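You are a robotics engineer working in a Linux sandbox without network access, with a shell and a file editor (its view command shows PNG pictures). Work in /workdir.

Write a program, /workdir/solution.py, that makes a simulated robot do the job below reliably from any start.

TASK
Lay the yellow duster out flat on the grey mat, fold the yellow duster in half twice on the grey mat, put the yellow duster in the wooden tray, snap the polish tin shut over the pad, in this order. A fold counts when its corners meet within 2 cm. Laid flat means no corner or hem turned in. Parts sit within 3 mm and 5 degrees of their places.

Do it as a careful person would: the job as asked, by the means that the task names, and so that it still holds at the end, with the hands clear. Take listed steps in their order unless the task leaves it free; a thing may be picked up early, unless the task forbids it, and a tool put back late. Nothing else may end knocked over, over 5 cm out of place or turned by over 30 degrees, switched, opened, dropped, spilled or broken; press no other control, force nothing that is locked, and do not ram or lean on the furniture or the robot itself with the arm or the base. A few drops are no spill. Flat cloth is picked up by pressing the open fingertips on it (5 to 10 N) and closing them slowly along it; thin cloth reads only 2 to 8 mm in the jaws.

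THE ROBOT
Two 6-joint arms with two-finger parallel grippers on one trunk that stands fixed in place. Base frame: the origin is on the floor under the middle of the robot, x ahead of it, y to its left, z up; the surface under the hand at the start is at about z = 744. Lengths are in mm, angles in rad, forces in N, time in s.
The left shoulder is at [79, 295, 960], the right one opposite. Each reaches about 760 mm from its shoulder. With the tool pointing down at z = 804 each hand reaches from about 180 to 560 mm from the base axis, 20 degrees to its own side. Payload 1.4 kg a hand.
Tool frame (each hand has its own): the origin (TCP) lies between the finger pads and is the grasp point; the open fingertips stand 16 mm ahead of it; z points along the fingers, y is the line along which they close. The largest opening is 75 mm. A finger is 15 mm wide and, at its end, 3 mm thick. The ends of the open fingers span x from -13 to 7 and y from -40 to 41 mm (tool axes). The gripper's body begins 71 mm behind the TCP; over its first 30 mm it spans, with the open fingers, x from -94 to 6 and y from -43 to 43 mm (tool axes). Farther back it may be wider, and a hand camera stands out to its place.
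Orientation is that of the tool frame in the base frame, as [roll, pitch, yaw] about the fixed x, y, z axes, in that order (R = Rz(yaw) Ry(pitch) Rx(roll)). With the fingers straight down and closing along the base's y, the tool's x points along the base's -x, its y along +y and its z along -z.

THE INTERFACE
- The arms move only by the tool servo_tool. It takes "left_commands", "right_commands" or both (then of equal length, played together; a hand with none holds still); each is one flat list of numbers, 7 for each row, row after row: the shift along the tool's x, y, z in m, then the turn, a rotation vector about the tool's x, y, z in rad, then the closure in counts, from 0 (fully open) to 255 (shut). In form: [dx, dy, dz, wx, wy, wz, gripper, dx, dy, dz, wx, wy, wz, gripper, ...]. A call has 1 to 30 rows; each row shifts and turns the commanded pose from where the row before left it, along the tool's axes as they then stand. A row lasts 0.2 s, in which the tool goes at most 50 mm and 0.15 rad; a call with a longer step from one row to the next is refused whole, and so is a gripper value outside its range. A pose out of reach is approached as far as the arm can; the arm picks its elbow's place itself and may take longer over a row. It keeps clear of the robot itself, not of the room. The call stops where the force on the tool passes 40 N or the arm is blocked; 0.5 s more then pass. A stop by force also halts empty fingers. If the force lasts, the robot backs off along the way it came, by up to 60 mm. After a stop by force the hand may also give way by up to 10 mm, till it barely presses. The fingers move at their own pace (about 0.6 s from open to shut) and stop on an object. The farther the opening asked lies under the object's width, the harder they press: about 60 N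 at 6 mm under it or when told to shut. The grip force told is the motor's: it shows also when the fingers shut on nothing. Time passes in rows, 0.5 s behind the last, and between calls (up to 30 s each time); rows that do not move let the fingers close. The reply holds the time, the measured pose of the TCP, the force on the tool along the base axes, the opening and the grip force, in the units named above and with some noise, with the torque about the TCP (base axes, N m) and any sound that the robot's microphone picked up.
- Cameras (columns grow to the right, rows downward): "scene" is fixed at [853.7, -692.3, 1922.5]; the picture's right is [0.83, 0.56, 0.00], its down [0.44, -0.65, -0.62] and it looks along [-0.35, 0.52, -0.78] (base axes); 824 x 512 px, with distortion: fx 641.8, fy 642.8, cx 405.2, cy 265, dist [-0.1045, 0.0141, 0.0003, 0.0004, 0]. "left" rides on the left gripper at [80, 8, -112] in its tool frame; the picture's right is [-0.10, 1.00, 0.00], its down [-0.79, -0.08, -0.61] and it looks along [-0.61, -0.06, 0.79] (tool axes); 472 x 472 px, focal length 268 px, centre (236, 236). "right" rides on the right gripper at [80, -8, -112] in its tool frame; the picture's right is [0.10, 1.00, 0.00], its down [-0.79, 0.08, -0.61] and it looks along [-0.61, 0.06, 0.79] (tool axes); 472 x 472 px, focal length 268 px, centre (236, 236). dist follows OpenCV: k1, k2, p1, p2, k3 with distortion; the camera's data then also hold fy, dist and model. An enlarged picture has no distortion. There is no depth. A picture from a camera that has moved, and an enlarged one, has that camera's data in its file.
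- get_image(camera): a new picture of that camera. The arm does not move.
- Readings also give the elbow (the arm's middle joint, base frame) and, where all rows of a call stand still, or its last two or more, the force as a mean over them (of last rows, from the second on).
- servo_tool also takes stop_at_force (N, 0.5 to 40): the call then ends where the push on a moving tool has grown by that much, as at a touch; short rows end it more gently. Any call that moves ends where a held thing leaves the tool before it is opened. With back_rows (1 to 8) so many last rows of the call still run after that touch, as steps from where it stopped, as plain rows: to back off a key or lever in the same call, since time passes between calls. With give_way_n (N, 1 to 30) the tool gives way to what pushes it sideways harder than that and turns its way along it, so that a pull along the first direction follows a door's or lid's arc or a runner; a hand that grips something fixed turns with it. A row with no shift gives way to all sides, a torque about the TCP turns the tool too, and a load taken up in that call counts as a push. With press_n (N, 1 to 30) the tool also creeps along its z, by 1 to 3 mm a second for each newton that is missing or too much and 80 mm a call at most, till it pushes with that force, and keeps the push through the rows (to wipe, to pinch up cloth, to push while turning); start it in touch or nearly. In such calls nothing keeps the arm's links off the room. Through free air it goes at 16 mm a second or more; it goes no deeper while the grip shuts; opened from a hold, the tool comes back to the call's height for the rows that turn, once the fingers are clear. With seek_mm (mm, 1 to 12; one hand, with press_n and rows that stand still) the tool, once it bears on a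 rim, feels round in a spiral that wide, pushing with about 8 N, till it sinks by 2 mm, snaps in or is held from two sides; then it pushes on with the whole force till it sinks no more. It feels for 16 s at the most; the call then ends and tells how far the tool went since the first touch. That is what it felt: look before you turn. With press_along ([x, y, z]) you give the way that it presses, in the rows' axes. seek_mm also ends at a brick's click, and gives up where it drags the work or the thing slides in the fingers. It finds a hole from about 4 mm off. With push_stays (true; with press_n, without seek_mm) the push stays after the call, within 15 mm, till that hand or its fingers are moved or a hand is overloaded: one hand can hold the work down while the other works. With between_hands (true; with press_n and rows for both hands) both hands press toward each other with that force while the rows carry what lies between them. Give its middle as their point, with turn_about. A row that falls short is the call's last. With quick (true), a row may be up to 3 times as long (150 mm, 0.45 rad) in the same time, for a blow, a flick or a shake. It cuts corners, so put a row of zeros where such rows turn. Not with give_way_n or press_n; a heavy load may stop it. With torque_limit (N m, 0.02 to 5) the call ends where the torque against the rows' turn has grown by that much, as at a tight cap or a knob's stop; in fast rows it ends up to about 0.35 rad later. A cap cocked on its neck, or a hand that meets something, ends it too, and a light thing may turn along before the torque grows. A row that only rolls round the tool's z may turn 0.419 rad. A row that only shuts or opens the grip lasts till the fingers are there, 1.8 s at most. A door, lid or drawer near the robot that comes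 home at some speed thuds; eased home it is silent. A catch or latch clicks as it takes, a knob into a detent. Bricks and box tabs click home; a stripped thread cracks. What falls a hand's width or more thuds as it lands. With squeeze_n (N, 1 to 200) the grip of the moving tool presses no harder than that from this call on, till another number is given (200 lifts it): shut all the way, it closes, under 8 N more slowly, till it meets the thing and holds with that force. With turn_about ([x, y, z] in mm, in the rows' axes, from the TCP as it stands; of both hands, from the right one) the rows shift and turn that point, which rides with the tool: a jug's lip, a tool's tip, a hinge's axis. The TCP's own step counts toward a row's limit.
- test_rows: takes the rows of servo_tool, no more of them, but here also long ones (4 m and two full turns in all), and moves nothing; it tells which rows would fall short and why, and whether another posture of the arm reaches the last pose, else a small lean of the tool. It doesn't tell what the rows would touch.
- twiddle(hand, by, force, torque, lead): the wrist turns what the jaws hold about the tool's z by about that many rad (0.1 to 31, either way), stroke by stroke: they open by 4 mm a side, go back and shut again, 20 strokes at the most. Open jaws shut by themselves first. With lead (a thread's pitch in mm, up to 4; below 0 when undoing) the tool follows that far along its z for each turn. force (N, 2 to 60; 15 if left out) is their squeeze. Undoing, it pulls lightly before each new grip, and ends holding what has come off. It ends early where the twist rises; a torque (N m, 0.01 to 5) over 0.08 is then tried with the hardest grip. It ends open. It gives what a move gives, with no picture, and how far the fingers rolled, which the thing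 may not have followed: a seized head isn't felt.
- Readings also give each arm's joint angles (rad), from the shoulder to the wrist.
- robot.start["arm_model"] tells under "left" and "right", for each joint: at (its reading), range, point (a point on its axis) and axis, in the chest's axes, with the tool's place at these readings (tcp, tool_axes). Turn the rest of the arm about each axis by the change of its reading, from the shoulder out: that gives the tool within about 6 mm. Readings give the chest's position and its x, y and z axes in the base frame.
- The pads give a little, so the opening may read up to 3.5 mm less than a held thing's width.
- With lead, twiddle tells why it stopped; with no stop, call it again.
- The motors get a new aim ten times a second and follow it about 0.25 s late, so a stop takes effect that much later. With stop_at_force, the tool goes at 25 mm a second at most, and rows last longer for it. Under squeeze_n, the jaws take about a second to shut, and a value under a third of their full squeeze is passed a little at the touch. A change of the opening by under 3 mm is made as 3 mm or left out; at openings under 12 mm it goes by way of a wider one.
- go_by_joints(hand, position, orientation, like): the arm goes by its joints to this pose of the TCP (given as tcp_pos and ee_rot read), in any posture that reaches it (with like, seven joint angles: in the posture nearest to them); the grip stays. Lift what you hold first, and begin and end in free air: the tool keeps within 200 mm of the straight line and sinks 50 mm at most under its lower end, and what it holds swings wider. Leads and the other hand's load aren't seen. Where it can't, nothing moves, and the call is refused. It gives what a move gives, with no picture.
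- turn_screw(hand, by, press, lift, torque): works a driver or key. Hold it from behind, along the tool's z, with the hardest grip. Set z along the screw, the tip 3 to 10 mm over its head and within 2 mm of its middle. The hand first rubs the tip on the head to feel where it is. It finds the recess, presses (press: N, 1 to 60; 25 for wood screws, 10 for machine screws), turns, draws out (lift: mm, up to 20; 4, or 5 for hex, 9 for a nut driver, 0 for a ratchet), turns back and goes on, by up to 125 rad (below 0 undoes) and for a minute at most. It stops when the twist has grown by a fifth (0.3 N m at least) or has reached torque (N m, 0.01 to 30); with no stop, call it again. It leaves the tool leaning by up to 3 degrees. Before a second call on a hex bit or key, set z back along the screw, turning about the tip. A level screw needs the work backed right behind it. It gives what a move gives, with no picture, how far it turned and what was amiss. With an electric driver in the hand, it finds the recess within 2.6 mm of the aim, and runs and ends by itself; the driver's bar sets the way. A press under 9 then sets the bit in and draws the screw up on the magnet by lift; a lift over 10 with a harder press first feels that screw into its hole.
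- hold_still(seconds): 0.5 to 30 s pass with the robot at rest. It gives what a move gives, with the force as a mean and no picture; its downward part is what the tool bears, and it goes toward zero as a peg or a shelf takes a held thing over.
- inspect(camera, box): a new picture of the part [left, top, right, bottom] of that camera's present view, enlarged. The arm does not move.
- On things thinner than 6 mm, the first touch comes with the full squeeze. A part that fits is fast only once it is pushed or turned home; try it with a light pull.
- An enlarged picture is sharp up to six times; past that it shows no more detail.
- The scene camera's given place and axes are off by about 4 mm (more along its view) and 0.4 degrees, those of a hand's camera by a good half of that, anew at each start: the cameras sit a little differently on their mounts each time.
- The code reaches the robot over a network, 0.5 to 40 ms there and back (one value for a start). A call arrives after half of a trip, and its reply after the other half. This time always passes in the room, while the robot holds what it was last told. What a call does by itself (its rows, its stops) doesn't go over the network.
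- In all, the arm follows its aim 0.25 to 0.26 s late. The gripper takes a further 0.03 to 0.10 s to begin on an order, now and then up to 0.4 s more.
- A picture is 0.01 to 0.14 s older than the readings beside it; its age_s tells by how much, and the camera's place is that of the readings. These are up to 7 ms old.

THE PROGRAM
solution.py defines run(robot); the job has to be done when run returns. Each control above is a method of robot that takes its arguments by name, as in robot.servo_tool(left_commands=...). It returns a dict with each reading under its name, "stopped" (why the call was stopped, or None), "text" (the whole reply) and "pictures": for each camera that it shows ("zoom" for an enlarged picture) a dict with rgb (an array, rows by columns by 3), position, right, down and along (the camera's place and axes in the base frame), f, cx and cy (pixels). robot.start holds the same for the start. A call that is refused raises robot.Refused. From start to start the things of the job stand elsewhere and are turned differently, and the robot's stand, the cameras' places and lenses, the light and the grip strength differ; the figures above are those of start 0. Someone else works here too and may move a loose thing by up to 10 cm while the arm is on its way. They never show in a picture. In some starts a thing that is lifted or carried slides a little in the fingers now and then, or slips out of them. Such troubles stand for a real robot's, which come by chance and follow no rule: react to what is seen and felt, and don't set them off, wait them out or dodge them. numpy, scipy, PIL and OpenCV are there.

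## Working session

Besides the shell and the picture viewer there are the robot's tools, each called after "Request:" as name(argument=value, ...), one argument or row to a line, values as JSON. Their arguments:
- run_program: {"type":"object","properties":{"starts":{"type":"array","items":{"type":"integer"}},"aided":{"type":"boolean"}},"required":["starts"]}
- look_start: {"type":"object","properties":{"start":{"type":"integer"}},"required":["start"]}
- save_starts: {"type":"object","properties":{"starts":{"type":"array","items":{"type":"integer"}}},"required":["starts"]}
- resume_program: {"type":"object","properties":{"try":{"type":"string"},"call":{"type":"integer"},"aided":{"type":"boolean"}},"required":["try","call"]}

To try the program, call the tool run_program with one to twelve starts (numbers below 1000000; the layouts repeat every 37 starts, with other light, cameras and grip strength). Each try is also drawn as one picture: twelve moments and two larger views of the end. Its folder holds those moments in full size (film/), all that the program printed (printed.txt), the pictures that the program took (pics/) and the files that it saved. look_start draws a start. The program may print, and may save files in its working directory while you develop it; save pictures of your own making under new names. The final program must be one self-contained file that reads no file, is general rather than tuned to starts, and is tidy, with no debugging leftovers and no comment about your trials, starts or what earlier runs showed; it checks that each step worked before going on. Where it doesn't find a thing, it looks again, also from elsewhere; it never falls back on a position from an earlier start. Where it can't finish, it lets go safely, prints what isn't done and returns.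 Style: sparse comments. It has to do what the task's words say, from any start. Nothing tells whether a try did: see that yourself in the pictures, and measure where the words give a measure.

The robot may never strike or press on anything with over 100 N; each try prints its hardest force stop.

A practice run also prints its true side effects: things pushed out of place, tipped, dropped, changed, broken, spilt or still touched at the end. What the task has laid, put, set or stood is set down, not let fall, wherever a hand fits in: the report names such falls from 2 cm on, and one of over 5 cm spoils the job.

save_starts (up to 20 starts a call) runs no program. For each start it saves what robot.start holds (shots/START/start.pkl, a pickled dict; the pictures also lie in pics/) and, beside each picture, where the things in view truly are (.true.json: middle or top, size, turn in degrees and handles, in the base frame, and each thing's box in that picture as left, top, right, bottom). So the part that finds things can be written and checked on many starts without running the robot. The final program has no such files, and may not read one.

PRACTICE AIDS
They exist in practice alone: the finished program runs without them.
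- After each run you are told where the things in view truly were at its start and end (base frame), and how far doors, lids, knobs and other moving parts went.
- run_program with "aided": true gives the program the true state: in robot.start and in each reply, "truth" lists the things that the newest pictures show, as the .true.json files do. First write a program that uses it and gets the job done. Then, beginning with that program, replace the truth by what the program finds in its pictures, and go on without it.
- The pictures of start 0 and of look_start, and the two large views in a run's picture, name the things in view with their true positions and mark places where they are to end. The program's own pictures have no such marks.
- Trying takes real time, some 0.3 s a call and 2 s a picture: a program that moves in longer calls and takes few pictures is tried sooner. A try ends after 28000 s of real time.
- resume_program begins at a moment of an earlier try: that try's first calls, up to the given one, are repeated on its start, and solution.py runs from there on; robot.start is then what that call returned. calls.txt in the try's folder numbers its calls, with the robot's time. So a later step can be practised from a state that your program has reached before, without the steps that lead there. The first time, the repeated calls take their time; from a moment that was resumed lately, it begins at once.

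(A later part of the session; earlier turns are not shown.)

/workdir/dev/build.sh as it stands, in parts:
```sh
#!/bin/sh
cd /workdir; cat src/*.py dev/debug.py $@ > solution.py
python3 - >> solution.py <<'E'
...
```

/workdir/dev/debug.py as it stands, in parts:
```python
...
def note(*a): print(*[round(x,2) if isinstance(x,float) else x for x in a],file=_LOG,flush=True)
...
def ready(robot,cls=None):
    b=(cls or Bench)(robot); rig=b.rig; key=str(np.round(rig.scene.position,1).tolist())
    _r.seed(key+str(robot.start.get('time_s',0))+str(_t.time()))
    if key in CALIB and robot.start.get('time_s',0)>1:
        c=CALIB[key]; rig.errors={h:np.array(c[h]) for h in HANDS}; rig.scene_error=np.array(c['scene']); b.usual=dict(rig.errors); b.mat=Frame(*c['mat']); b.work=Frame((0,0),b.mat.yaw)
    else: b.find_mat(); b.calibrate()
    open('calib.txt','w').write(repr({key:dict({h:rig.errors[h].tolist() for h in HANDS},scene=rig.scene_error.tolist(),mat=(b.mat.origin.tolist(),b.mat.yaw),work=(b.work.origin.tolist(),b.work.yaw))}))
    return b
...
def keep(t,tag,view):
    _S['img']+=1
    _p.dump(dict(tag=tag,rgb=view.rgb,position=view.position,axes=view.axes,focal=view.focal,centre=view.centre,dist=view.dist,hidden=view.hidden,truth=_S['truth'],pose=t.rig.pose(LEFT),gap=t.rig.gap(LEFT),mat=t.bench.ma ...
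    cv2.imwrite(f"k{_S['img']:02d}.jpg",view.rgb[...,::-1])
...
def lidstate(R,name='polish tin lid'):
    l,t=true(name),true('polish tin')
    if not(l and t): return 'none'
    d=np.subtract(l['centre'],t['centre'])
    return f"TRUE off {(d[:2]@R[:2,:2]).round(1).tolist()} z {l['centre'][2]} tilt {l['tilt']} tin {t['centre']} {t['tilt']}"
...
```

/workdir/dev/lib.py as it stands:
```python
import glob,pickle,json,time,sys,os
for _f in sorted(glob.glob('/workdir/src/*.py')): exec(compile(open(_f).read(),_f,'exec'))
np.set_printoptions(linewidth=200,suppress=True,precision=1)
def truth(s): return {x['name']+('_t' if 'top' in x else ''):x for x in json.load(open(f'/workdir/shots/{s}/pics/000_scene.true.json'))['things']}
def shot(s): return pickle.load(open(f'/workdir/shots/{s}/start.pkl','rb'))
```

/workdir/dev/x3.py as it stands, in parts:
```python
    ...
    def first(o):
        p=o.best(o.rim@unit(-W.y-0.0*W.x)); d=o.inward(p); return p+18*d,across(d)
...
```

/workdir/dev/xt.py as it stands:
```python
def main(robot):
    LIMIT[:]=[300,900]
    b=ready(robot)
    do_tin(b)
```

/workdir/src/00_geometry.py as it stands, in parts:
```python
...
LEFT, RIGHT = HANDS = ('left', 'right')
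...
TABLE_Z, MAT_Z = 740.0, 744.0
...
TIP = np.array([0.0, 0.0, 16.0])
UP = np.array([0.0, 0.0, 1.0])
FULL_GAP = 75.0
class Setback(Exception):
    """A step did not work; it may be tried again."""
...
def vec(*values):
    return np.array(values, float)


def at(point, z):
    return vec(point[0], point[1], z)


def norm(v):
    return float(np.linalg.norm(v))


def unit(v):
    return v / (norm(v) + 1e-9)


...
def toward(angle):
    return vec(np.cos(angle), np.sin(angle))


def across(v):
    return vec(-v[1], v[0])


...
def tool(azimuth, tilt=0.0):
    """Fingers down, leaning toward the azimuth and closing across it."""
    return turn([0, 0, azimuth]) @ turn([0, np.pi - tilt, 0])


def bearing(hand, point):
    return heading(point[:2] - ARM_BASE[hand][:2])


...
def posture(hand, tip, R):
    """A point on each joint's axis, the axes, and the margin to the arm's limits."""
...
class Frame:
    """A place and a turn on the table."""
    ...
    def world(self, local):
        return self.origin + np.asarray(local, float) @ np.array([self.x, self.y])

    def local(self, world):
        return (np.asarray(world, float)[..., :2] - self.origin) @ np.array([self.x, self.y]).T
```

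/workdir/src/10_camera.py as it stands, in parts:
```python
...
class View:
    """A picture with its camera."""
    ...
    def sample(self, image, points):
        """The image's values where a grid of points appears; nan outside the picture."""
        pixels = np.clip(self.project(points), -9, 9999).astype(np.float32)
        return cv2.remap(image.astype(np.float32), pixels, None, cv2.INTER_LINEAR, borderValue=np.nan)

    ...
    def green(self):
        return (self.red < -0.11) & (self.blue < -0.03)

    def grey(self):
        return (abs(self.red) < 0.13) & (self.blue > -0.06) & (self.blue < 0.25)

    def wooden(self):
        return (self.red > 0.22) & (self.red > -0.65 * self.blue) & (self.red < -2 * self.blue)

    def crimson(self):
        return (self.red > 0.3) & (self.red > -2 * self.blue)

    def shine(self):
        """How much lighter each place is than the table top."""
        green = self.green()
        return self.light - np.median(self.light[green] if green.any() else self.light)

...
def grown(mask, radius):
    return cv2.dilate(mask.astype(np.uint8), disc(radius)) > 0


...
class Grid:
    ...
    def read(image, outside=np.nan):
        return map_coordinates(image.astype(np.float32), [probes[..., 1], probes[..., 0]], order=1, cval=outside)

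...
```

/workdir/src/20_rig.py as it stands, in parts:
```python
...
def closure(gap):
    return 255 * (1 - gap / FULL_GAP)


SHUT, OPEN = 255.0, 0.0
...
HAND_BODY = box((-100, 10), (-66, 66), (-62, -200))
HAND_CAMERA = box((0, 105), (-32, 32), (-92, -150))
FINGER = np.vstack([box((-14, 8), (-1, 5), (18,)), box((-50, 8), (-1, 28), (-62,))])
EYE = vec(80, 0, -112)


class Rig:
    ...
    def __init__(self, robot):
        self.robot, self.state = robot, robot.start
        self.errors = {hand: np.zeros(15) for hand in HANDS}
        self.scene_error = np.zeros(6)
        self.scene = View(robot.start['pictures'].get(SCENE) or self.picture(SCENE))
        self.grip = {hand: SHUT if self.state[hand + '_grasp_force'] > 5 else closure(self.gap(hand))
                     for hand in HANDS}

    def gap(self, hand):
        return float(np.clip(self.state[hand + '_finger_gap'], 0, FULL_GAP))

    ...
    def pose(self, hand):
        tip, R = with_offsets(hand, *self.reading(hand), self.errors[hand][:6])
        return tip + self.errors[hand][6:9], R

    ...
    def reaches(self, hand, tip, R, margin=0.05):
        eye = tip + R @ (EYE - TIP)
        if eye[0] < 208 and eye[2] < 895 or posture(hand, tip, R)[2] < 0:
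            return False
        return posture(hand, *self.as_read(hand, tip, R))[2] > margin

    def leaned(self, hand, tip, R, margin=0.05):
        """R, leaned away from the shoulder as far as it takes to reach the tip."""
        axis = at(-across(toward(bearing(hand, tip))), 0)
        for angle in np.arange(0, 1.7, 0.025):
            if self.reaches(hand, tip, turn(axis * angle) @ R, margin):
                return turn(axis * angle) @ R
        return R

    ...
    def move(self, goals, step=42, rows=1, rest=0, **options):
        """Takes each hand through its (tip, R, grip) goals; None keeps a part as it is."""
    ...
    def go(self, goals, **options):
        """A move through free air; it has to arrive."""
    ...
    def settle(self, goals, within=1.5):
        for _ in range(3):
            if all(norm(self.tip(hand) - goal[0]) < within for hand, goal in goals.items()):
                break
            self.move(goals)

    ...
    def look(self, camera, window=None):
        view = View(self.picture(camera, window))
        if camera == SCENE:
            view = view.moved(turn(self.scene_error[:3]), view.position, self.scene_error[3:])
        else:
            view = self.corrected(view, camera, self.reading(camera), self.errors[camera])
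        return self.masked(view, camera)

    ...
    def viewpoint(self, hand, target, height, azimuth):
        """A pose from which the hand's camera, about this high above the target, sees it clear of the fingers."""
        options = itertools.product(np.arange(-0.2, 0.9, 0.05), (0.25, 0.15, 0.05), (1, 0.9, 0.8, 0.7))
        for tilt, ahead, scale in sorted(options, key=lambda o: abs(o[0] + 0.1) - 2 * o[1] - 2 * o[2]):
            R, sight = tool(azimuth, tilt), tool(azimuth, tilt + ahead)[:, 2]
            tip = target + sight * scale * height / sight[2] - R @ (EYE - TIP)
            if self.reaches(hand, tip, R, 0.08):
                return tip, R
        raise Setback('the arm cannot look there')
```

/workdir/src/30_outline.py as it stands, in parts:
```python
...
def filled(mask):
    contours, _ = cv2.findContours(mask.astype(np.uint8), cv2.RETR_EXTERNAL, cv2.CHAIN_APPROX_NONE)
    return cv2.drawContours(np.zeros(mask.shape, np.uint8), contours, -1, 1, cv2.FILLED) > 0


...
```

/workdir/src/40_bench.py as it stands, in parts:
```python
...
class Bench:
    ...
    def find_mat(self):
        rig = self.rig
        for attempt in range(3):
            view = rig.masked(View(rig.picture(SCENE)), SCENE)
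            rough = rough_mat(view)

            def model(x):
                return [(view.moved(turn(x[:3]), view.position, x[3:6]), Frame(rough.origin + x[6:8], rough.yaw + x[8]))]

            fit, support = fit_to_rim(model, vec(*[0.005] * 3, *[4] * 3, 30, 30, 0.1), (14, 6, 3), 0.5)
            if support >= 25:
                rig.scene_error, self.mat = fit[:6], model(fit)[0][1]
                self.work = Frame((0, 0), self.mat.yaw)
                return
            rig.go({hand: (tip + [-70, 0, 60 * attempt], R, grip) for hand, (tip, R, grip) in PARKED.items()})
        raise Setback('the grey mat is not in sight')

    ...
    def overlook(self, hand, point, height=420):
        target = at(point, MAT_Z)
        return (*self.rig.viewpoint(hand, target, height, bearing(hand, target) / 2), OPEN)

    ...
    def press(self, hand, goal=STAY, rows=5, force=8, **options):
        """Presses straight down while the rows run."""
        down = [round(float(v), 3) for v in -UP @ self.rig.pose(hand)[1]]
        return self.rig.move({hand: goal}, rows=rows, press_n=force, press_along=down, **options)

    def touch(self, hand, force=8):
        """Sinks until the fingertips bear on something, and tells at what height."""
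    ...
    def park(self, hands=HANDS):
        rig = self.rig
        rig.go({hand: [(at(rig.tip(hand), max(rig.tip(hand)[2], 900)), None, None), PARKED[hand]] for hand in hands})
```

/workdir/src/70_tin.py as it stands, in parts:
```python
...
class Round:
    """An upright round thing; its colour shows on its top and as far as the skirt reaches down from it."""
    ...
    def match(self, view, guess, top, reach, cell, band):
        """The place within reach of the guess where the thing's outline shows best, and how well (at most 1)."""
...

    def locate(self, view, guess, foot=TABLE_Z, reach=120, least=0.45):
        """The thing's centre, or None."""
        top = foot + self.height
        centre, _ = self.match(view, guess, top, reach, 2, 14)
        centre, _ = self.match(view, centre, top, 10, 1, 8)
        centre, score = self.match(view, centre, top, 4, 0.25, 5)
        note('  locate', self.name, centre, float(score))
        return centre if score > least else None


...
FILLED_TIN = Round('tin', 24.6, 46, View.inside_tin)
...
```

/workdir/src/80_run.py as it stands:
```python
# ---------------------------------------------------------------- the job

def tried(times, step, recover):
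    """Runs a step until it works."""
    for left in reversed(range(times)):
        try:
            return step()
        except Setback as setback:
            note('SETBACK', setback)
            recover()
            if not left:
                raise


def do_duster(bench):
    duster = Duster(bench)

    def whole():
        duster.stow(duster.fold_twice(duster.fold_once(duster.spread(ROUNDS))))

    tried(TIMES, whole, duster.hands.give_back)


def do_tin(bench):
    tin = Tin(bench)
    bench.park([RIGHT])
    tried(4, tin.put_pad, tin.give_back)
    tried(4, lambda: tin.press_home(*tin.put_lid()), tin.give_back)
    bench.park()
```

View /workdir/view/a.jpg

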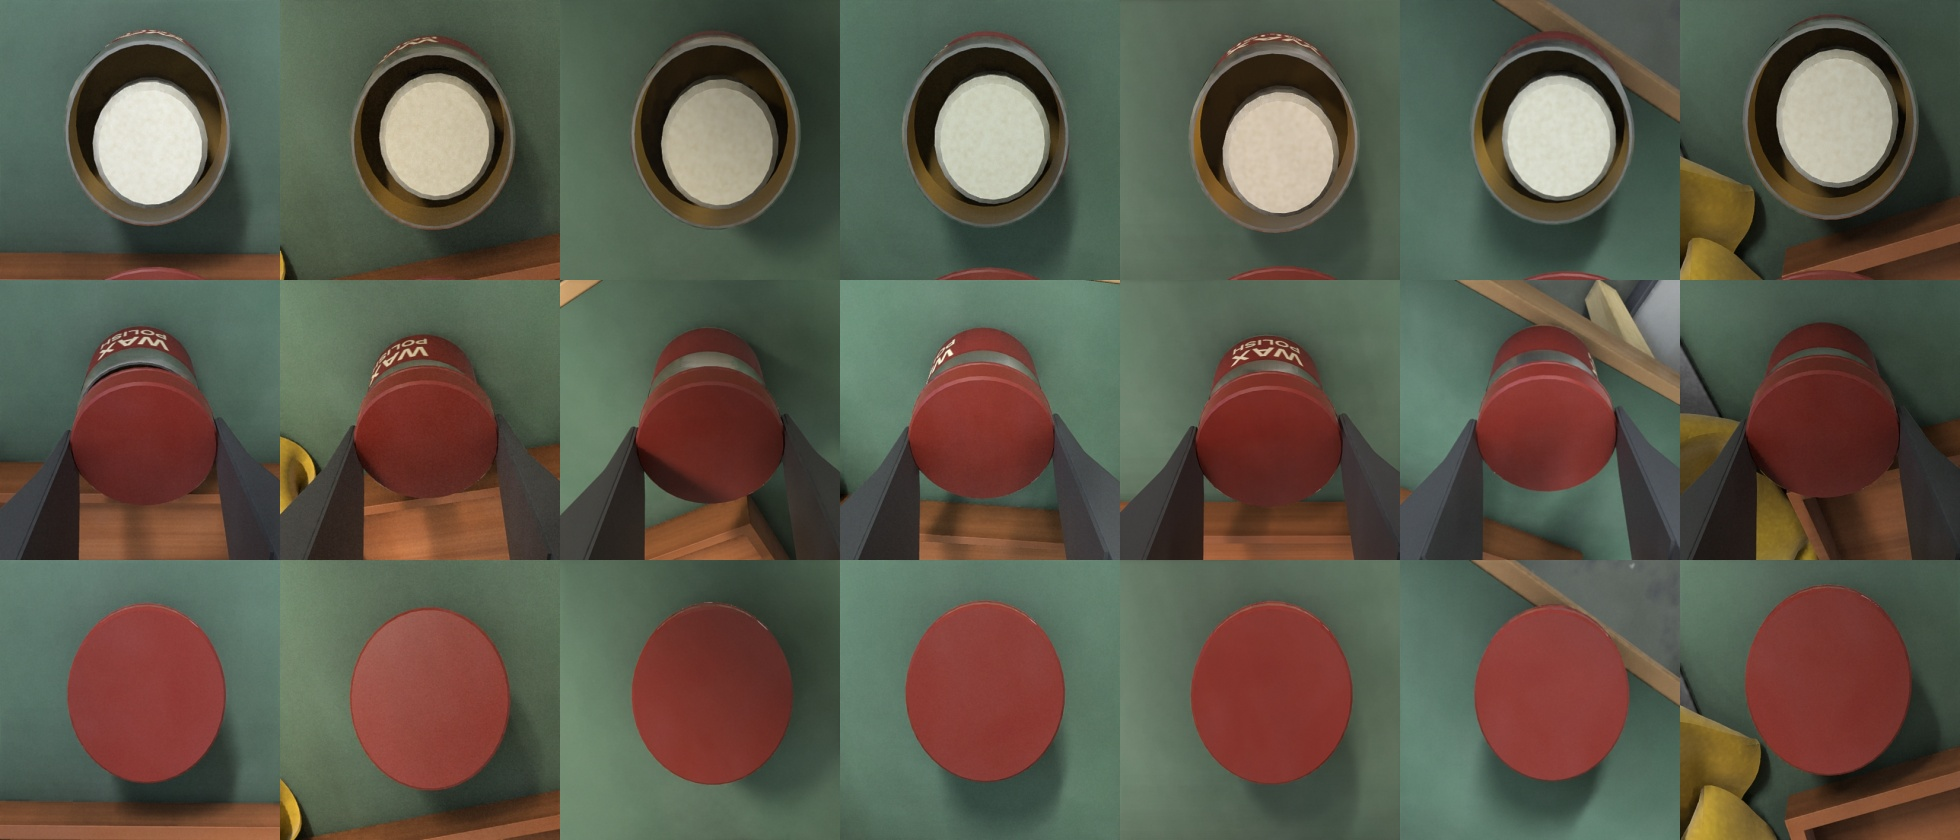

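```bash
cd /workdir; cat > dev/t26.py <<'E'
exec(open('/workdir/dev/lib.py').read()); L=[]; note=lambda *a:L.append(a)
def load(f):
    k=pickle.load(open(f,'rb')); v=View(dict(rgb=k['rgb'],position=k['position'],right=k['axes'][0],down=k['axes'][1],along=k['axes'][2],f=k['focal'][0],cx=k['centre'][0]+.5,cy=k['centre'][1]+.5)); v.hidden=k['hidden']; return k,v
def other(v): return ~v.green()&~v.wooden()&~v.crimson()
def warm(v): return filled(grown((v.red>-0.05)&(v.blue<-0.12)&~v.wooden()&~v.crimson(),0))
ANY=Round('any',26.5,46,other); WARM=Round('warm',25,46,warm)
ANY2=Round('any2',26.5,46,lambda v:filled(~v.green()&~v.wooden()&~v.crimson()&~(v.grey()&(v.shine()>-.2))))
BODY=Round('body',26.8,46,lambda v:~v.green()&~v.wooden(),46)
for f in sorted(glob.glob('runs/043_start*/k*.pkl')+glob.glob('runs/018_start[018]/k*.pkl')):
    k,v=load(f); T={x['name']:x for x in k['truth'] if 'centre' in x}
    if 'polish tin' not in T or T['polish tin']['centre'][2]>765: continue
    t=np.array(T['polish tin']['centre'][:2])
    if k['tag'] not in sys.argv[1:]: continue
    if 'start8' in f and int(f[-6:-4])>10: continue
    out=[]
    for r in (FILLED_TIN,ANY,WARM,BODY):
        L.clear(); r.locate(v,t,reach=200 if k['tag']=='over' else 30); c,s=L[-1][2:]; out.append(f"{(c-t).round(1)} {s:.2f}")
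    print(f[5:-4],k['tag'],'pad in' if T.get('round pad',{'centre':[0,0,0]})['centre'][2]==774 else '      ',' | '.join(out))
E
python3 dev/t26.py over; python3 dev/t26.py tin ztin | grep -A1 -B1 ztin | grep -v "^--"| grep -B1 ztin | grep -v "^--"
```

```text
018_start0/k18 over        [-0.5 -4.8] 0.83 | [ 1.2 -4.2] 0.57 | [ 0.5 -4. ] 0.86 | [ 0.5 -4.2] 0.72
018_start1/k16 over        [-9.5 -0.2] 0.80 | [-8.  -1.8] 0.40 | [-41.  117.2] 0.50 | [-6.2  1.8] 0.44
018_start1/k19 over        [-9.2 -0.2] 0.75 | [-15.2   1.5] 0.39 | [-40.8 117.5] 0.50 | [-32.2 121. ] 0.55
018_start1/k23 over pad in [-10.5  -1.5] 0.50 | [-8.5 -1.2] 0.40 | [-39.2 118.5] 0.49 | [-11.2  -0.5] 0.45
018_start1/k24 over pad in [-11.2  -0.8] 0.57 | [-14.8   5. ] 0.45 | [-35.  130.8] 0.46 | [-11.   -0.2] 0.47
043_start0/k01 over        [ 0.5 -4.5] 0.84 | [ 2.  -3.8] 0.57 | [ 1.8 -3.8] 0.81 | [-0.8 -3.8] 0.70
043_start0/k05 over pad in [-1.  -3.8] 0.46 | [ 1.  -3.8] 0.58 | [ -40.2 -141.8] 0.27 | [-1.2 -4. ] 0.75
043_start1/k01 over        [-9.8 -1.5] 0.84 | [-8.5 -3.5] 0.40 | [-44.2 117. ] 0.49 | [-12.   -3.8] 0.45
043_start1/k05 over pad in [-10.    0.5] 0.52 | [-7.  -1.2] 0.41 | [-42.8 118.2] 0.49 | [-10.8   0. ] 0.41
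043_start10/k01 over        [-0.8 -1.5] 0.83 | [ 0.2 -4.5] 0.44 | [-10.5 141.5] 0.47 | [ -9.5 142.2] 0.53
043_start10/k05 over pad in [-3.5 -2.8] 0.54 | [ 1.5 -2.2] 0.41 | [-16.8 132. ] 0.49 | [-10.8 139.8] 0.52
043_start16/k01 over        [-2.5 -2. ] 0.91 | [-2.  -1.5] 0.58 | [-19.5 -96. ] 0.51 | [-2.2 -1.8] 0.76
043_start16/k05 over pad in [-1.8 -3.2] 0.49 | [-1.8 -2. ] 0.55 | [-19.5 -96.2] 0.51 | [-1.5 -2.5] 0.74
043_start19/k01 over        [  4.2 -10.2] 0.91 | [  4.2 -10.2] 0.61 | [  5.2 -10. ] 0.76 | [  3.8 -10. ] 0.83
043_start19/k05 over pad in [  4.  -11.5] 0.54 | [  3.2 -11. ] 0.64 | [  5.2 -12.2] 0.86 | [  3.2 -11.2] 0.86
043_start23/k01 over        [-2.2 -0.8] 0.88 | [-0.2 -1.2] 0.49 | [  8.5 170.5] 0.51 | [-4.  -1.8] 0.49
043_start23/k05 over pad in [-2.8 -0.8] 0.48 | [-1.2 -2.2] 0.44 | [-1. -2.] 0.66 | [-3.8 -1. ] 0.50
043_start3/k01 over        [ 7.8 -9.2] 0.83 | [ 6.8 -8.8] 0.75 | [ 8.5 -8.8] 0.90 | [ 57.8 108.2] 0.60
043_start3/k05 over pad in [ 7.2 -9.2] 0.51 | [ 6.5 -9.5] 0.76 | [  8.  -10.2] 0.67 | [ 58.5 107.2] 0.61
043_start4/k01 over        [6.  0.2] 0.79 | [2.  5.5] 0.42 | [8.2 4.5] 0.43 | [6.5 1.8] 0.54
043_start4/k05 over pad in [6.2 0.5] 0.52 | [2.5 5.5] 0.40 | [ 8.8 -0.5] 0.54 | [6.8 1.8] 0.53
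043_start8/k01 over        [5.  3.5] 0.71 | [ 12.5 -62.8] 0.51 | [ 11.2 116.2] 0.44 | [ 11.5 117. ] 0.49
043_start8/k05 over pad in [-3.   5.2] 0.32 | [-0.5 -2. ] 0.33 | [  1.5 108.5] 0.46 | [ 11.5 116.2] 0.50
043_start8/k06 over pad in [3. 2.] 0.37 | [-2.2  6.2] 0.34 | [ 14.  121.2] 0.43 | [ 12.5 120. ] 0.44
043_start8/k07 over pad in [-0.8 -0.2] 0.32 | [0.8 1. ] 0.34 | [-8.  -7.5] 0.55 | [0.8 0. ] 0.38
043_start8/k08 over pad in [ 152.  -179.5] 0.27 | [  36.5 -138. ] 0.21 | [ 75.2 -83.2] 0.35 | [  53.8 -156. ] 0.12
043_start8/k09 over pad in [ 155.2 -199.8] 0.30 | [  61.2 -163.2] 0.20 | [ 157.5 -197. ] 0.31 | [  78.  -162.8] 0.19
043_start8/k10 over pad in [-3.5  4.8] 0.31 | [-0.8 -2. ] 0.38 | [  1.2 108. ] 0.47 | [ 11.  115.2] 0.53
043_start9/k01 over        [-8.2  3. ] 0.90 | [-5.8  2. ] 0.53 | [-6.2  4.5] 0.71 | [-8.2  3.2] 0.61
043_start9/k05 over pad in [-9.2  3. ] 0.63 | [-8.8  1.2] 0.44 | [ -40.2 -195.5] 0.33 | [-14.  110.2] 0.76
043_start9/k07 over pad in [-9.8  3.5] 0.66 | [-8.8  2.2] 0.52 | [-8.5  3.5] 0.81 | [-9.5  3. ] 0.65
043_start0/k07 tin pad in [-1.5 -3. ] 0.64 | [-1. -3.] 0.81 | [-1.2 -3. ] 0.93 | [-1. -3.] 0.89
043_start0/k09 ztin pad in [-2.  -3.2] 0.75 | [-1.8 -3. ] 0.89 | [-1.5 -3. ] 0.95 | [-1.5 -3. ] 0.93
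043_start1/k07 tin pad in [-8.5  0.8] 0.83 | [-10.   1.] 0.61 | [-5.2  1. ] 0.62 | [-9.2  0.8] 0.72
043_start1/k09 ztin pad in [-8.8  0.8] 0.89 | [-9.   0.5] 0.84 | [-6.5  0. ] 0.66 | [-9.2  0.5] 0.90
043_start16/k07 tin pad in [-4.8  0. ] 0.92 | [-5.   0.2] 0.79 | [-3.  -0.2] 0.70 | [-5.   0.2] 0.87
043_start16/k09 ztin pad in [-4.2  0.2] 0.87 | [-5.2  0. ] 0.90 | [-4.5 -0.2] 0.79 | [-5.  0.] 0.96
043_start19/k07 tin pad in [ 2.8 -9.8] 0.81 | [ 3.  -9.5] 0.85 | [ 3.8 -9.8] 0.93 | [ 2.8 -9.5] 0.91
043_start19/k09 ztin pad in [  2.8 -10. ] 0.87 | [ 2.8 -9.8] 0.92 | [ 3.2 -9.8] 0.92 | [ 2.5 -9.8] 0.96
043_start23/k07 tin pad in [-0.8  1. ] 0.68 | [2.  1.8] 0.63 | [2.5 0.5] 0.66 | [1.5 1.8] 0.75
043_start23/k09 ztin pad in [-0.8  1. ] 0.70 | [-0.2  1.5] 0.77 | [0.8 1.2] 0.72 | [0.5 1.5] 0.87
043_start3/k07 tin pad in [ 8.  -9.2] 0.73 | [ 8.2 -9.5] 0.77 | [ 9.8 -9.5] 0.88 | [ 8.2 -9.8] 0.71
043_start3/k09 ztin pad in [ 8.5 -9.5] 0.87 | [ 7.8 -9.8] 0.79 | [ 9.  -9.5] 0.90 | [ 7.2 -9.8] 0.69
043_start4/k07 tin pad in [7.5 2.8] 0.74 | [6.8 3.2] 0.60 | [9.5 2. ] 0.67 | [7.2 3.2] 0.67
043_start4/k09 ztin pad in [7.2 4. ] 0.71 | [7.2 3. ] 0.77 | [7.5 3.5] 0.76 | [8. 3.] 0.82
```

```bash
cd /workdir; python3 - <<'E'
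s=open('src/70_tin.py').read()
head=s[:s.index("    def locate(")]
new=head+'''    def locate(self, view, guess, foot=TABLE_Z, reach=120):
        """The thing's centre, and how well it shows there."""
        top = foot + self.height
        centre, _ = self.match(view, guess, top, reach, 2, 14)
        centre, _ = self.match(view, centre, top, 10, 1, 8)
        note('  locate', self.name, *self.match(view, centre, top, 4, 0.25, 5))
        return self.match(view, centre, top, 4, 0.25, 5)


POLISH_LEVEL, SHUT_LEVEL = 26, 35
PAD = Round('pad', 18.3, 17, View.cream, 4)
PAD_IN_TIN = Round('pad', 18.3, POLISH_LEVEL + 17, View.cream, 4)
LID = Round('lid', 27.8, 13, View.crimson, 13)
TIN = Round('tin', 24.6, 46, View.inside_tin)


class Tin:
    """Putting the pad into the tin and the lid on it, with the left hand."""

    def __init__(self, bench):
        self.bench, self.rig = bench, bench.rig
        self.sag, self.taken_from = 0.0, None

    def find(self, *things):
        """Where these things stand."""
        bench, rig = self.bench, self.rig
        best = {thing: (None, 0.28) for thing in things}
        for spot, height in (((-170, 410), 420), ((-90, 480), 380), ((-150, 250), 380), ((60, 450), 440), ((0, 100), 440)):
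            rig.go({LEFT: bench.overlook(LEFT, bench.mat.world(spot), height)}, rest=1)
            view = rig.look(LEFT)
            keep(self, 'over', view)
            for thing in things:
                best[thing] = max(best[thing], thing.locate(view, bench.mat.world(spot), reach=260), key=lambda found: found[1])
            if all(score > 0.55 for _, score in best.values()):
                break
        for thing, (place, _) in best.items():
            if place is None:
                raise Setback(f'the {thing.name} is not in sight')
        return [place for place, _ in best.values()]

    def orientation(self, place, goal):
        """A hold that suits both places and leaves the fingers the most room beside the first."""
        rig = self.rig
        view = rig.look(LEFT)
        taken = ~(view.green() | view.grey())

        def crowding(azimuth):
            spots = [at(place + toward(azimuth) * ahead + across(toward(azimuth)) * side, TABLE_Z + 15)
                     for ahead in (-12, 0, 12) for side in (-60, -50, -42, 42, 50, 60)]
            return np.nanmean(np.r_[view.sample(taken, np.array([spots]))[0], 0])

        costs = {azimuth: 4 * crowding(azimuth) + 0.4 * abs(azimuth - bearing(LEFT, place)) for azimuth in np.arange(-1.9, 1.9, 0.1)}
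        for azimuth, tilt in sorted(itertools.product(costs, np.arange(0, 0.65, 0.1)), key=lambda o: costs[o[0]] + 4 * o[1]):
            R = tool(azimuth, tilt)
            if all(rig.fits(LEFT, at(point + ahead * toward(azimuth), TABLE_Z + height), R)
                   for point in (place, goal) for ahead, height in ((0, 0), (45, 110))):
                note('orientation', azimuth, tilt)
                return R
        raise Setback('the tin or its parts are out of reach')

    def close_look(self, thing, place, R, foot=TABLE_Z):
        """Hovers beside the thing until it is seen to stay where it is."""
        rig = self.rig
        for _ in range(4):
            over = at(place + 45 * unit(-R[:2, 0]), max(foot + thing.height + 62, TABLE_Z + 85))
            if not rig.fits(LEFT, over, R, 0):
                break
            rig.go({LEFT: (over, R, None)}, rest=1)
            view = rig.look(LEFT)
            keep(self, thing.name, view)
            before, (place, score) = place, thing.locate(view, place, foot)
            if score < 0.45:
                break
            if norm(place - before) < 15:
                return place, view
        raise Setback(f'the {thing.name} is not where it was')

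    def pick(self, thing, place, R, opening, rise, squeeze):
        """Takes a thing from the table; tells where its foot's middle lies from the fingertips."""
        rig = self.rig
        rig.move({LEFT: (None, None, closure(opening))})
        place, _ = self.close_look(thing, place, R)
        rig.go({LEFT: [(at(place, TABLE_Z + 60), R, None), (at(place, TABLE_Z + 26), R, None)]}, step=30)
        rig.settle({LEFT: (at(place, TABLE_Z + 8), R, None)}, 1)
        table = self.bench.touch(LEFT)
        note('touch', thing.name, rig.tip(LEFT), rig.force(LEFT), place)
        if table > TABLE_Z + 11:
            raise Setback(f'the fingers do not get round the {thing.name}')
        rig.settle({LEFT: (at(place, table + rise), R, None)}, 1)
        rig.move({LEFT: (None, None, SHUT)}, rows=2, squeeze_n=squeeze)
        self.sag, self.taken_from = table - TABLE_Z, rig.pose(LEFT)
        self.confirm(thing)
        note('held', thing.name, rig.gap(LEFT), at(place, table) - rig.tip(LEFT))
        return at(place, table) - rig.tip(LEFT)

    def confirm(self, thing):
        if not -14 < self.rig.gap(LEFT) - 2 * thing.radius < 6:
            raise Setback(f'the {thing.name} is not in the fingers')

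    def lid_in_hand(self, view):
        tip = self.rig.tip(LEFT)
        return LID.locate(view, tip[:2], tip[2] - 2, 24)[0] - tip[:2]

    def bring_over(self, thing, offset, tin, R, level):
        """Brings the held thing's foot over the tin, to this level."""
        for height in (TIN.height + 18, level):
            self.rig.settle({LEFT: (at(tin, TABLE_Z + self.sag + height) - offset, R, None)}, 0.7)
        self.confirm(thing)

    def release(self, gap):
        rig = self.rig
        rig.move({LEFT: (None, None, closure(gap))}, rows=2)
        rig.go({LEFT: (rig.tip(LEFT) + 50 * UP, None, None)}, step=22)
        self.taken_from = None

    def put_pad(self):
        """Lets the pad go in the tin's mouth, which is too narrow for the fingers to open in."""
        rig = self.rig
        pad, tin = self.find(PAD, TIN)
        R = self.orientation(pad, tin)
        if norm(pad - tin) > 30:
            offset = self.pick(PAD, pad, R, 58, 8, 10)
            rig.go({LEFT: (at(rig.tip(LEFT), TABLE_Z + 85), R, None)}, step=30)
            tin, _ = self.close_look(TIN, tin, R)
            self.confirm(PAD)
            self.bring_over(PAD, offset, tin, R, TIN.height + 2.5 + offset[2])
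            note('PAD down', rig.tip(LEFT), rig.force(LEFT), lidstate(R, 'round pad'))
            under, score = TIN.locate(rig.look(LEFT), tin, reach=20)
            if score < 0.25 or norm(under - tin) > 9:
                raise Setback('the tin is not under the pad')
            self.release(50)
        tin, view = self.close_look(TIN, tin, R)
        pad, score = PAD_IN_TIN.locate(view, tin, reach=30)
        note('PAD in', lidstate(R, 'round pad'), score)
        if score < 0.5 or norm(pad - tin) > 10:
            raise Setback('the pad does not lie in the tin')

    def put_lid(self):
        rig = self.rig
        lid, tin = self.find(LID, PAD_IN_TIN)
        R = self.orientation(lid, tin)
        offset = self.pick(LID, lid, R, FULL_GAP, 2, 200)
        seen = self.lid_in_hand(rig.look(LEFT))
        offset += R[:, 1] * (at(seen, 0) - offset) @ R[:, 1] / 2 if False else R[:, 1] * ((at(seen, 0) - offset) @ R[:, 1]) / 2
        rig.go({LEFT: (at(rig.tip(LEFT), TABLE_Z + 85), R, None)}, step=30)
        tin, view = self.close_look(TIN, tin, R)
        self.confirm(LID)
        note('in hand', seen @ R[:2, :2], self.lid_in_hand(view) @ R[:2, :2], offset @ R)
        if norm(self.lid_in_hand(view) - seen) > 3:
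            raise Setback('the lid has slid in the fingers')
        self.bring_over(LID, offset, tin, R, TIN.height + 5)
        note('LID over', rig.tip(LEFT), lidstate(R))
        for force in (6, 13, 20):
            self.bench.press(LEFT, rows=7, force=force)
            level = rig.tip(LEFT)[2] + offset[2] - self.sag - TABLE_Z
            note('LID', force, 'level', float(level), rig.force(LEFT), lidstate(R))
            if level < SHUT_LEVEL + 3:
                break
        if not SHUT_LEVEL - 8 < level < SHUT_LEVEL + 6:
            raise Setback('the lid does not go onto the tin')
        self.release(FULL_GAP)
        self.press_home(tin, R)

    def press_home(self, tin, R):
        """Presses on the lid's middle; its height tells whether it is home."""
        rig = self.rig
        lid, _ = self.close_look(LID, tin, R, TABLE_Z + SHUT_LEVEL)
        top = TABLE_Z + self.sag + SHUT_LEVEL + LID.height
        rig.go({LEFT: (at(lid, top + 40), R, closure(24))}, step=30)
        rig.settle({LEFT: (at(lid, top + 12), R, None)}, 1)
        self.bench.touch(LEFT)
        self.bench.press(LEFT, rows=8, force=32)
        proud = rig.tip(LEFT)[2] - top
        note('LID pressed', float(proud), rig.force(LEFT), lidstate(R))
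        rig.go({LEFT: (at(lid, top + 70), R, None)}, step=25)
        if not -11 < proud < -0.5:
            raise Setback('the lid does not sit on the tin')

    def give_back(self):
        """Sets down whatever is still held where it was taken from."""
        rig = self.rig
        if self.taken_from and rig.gap(LEFT) > 15:
            tip, R = self.taken_from
            high = max(rig.tip(LEFT)[2], TABLE_Z + 85 * (norm((tip - rig.tip(LEFT))[:2]) > 10))
            rig.go({LEFT: [(at(rig.tip(LEFT), high), None, None), (at(tip, high), R, None), (tip + 14 * UP, R, None)]}, step=30)
            self.bench.touch(LEFT, 5)
            self.release(min(rig.gap(LEFT) + 24, FULL_GAP))
        self.taken_from = None
        rig.move({LEFT: (at(rig.tip(LEFT), max(rig.tip(LEFT)[2], 860)), None, None)})
        self.bench.park([LEFT])


'''
new=new.replace("R[:, 1] * (at(seen, 0) - offset) @ R[:, 1] / 2 if False else ","")
open('src/70_tin.py','w').write(new)

s=open('src/20_rig.py').read()
s=s.replace("EYE = vec(80, 0, -112)\n","EYE = vec(80, 0, -112)\nWALLS = vec(450, 662)\n")
s=s.replace("        self.scene_error = np.zeros(6)\n","        self.scene_error, self.mat = np.zeros(6), None\n")
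s=s.replace('''    def leaned(self''','''    def fits(self, hand, tip, R, margin=0.05):
        """Whether the arm reaches the pose and keeps off the walls behind the table and at its left."""
        parts = tip + (np.vstack([HAND_BODY, HAND_CAMERA]) - TIP) @ R.T
        knuckle = self.mat.local(posture(hand, tip, R)[0][3])
        return self.reaches(hand, tip, R, margin) and (self.mat.local(parts) < WALLS).all() and (knuckle + 62 < WALLS).all()

    def leaned(self''')
s=s.replace("            if self.reaches(hand, tip, R, 0.08):","            if self.fits(hand, tip, R, 0.08):")
open('src/20_rig.py','w').write(s)
s=open('src/40_bench.py').read()
s=s.replace("""                self.work = Frame((0, 0), self.mat.yaw)
""","""                rig.mat, self.work = self.mat, Frame((0, 0), self.mat.yaw)
""")
open('src/40_bench.py','w').write(s)
s=open('dev/debug.py').read()
s=s.replace("b.mat=Frame(*c['mat']);","rig.mat=b.mat=Frame(*c['mat']);")
open('dev/debug.py','w').write(s)
s=open('src/80_run.py').read()
s=s.replace("tried(4, lambda: tin.press_home(*tin.put_lid()), tin.give_back)","tried(4, tin.put_lid, tin.give_back)")
open('src/80_run.py','w').write(s)
E
cat > dev/tl.sh <<'E'
#!/bin/sh
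cd /workdir; r=$1; shift; for s in $@; do echo "== $s: $(grep -E "^LID|^in hand|SETBACK|^PAD in|^orient|Error" runs/${r}_start$s/log.txt | sed -E 's/tin \[.*//; s/ \[[^]]*\] TRUE/ /; s/TRUE //; s/orientation/or/' | cut -c1-110 | tr '\n' '|')"; done
E
chmod +x dev/tl.sh; dev/build.sh dev/xt.py
```

```text
(no output)
```

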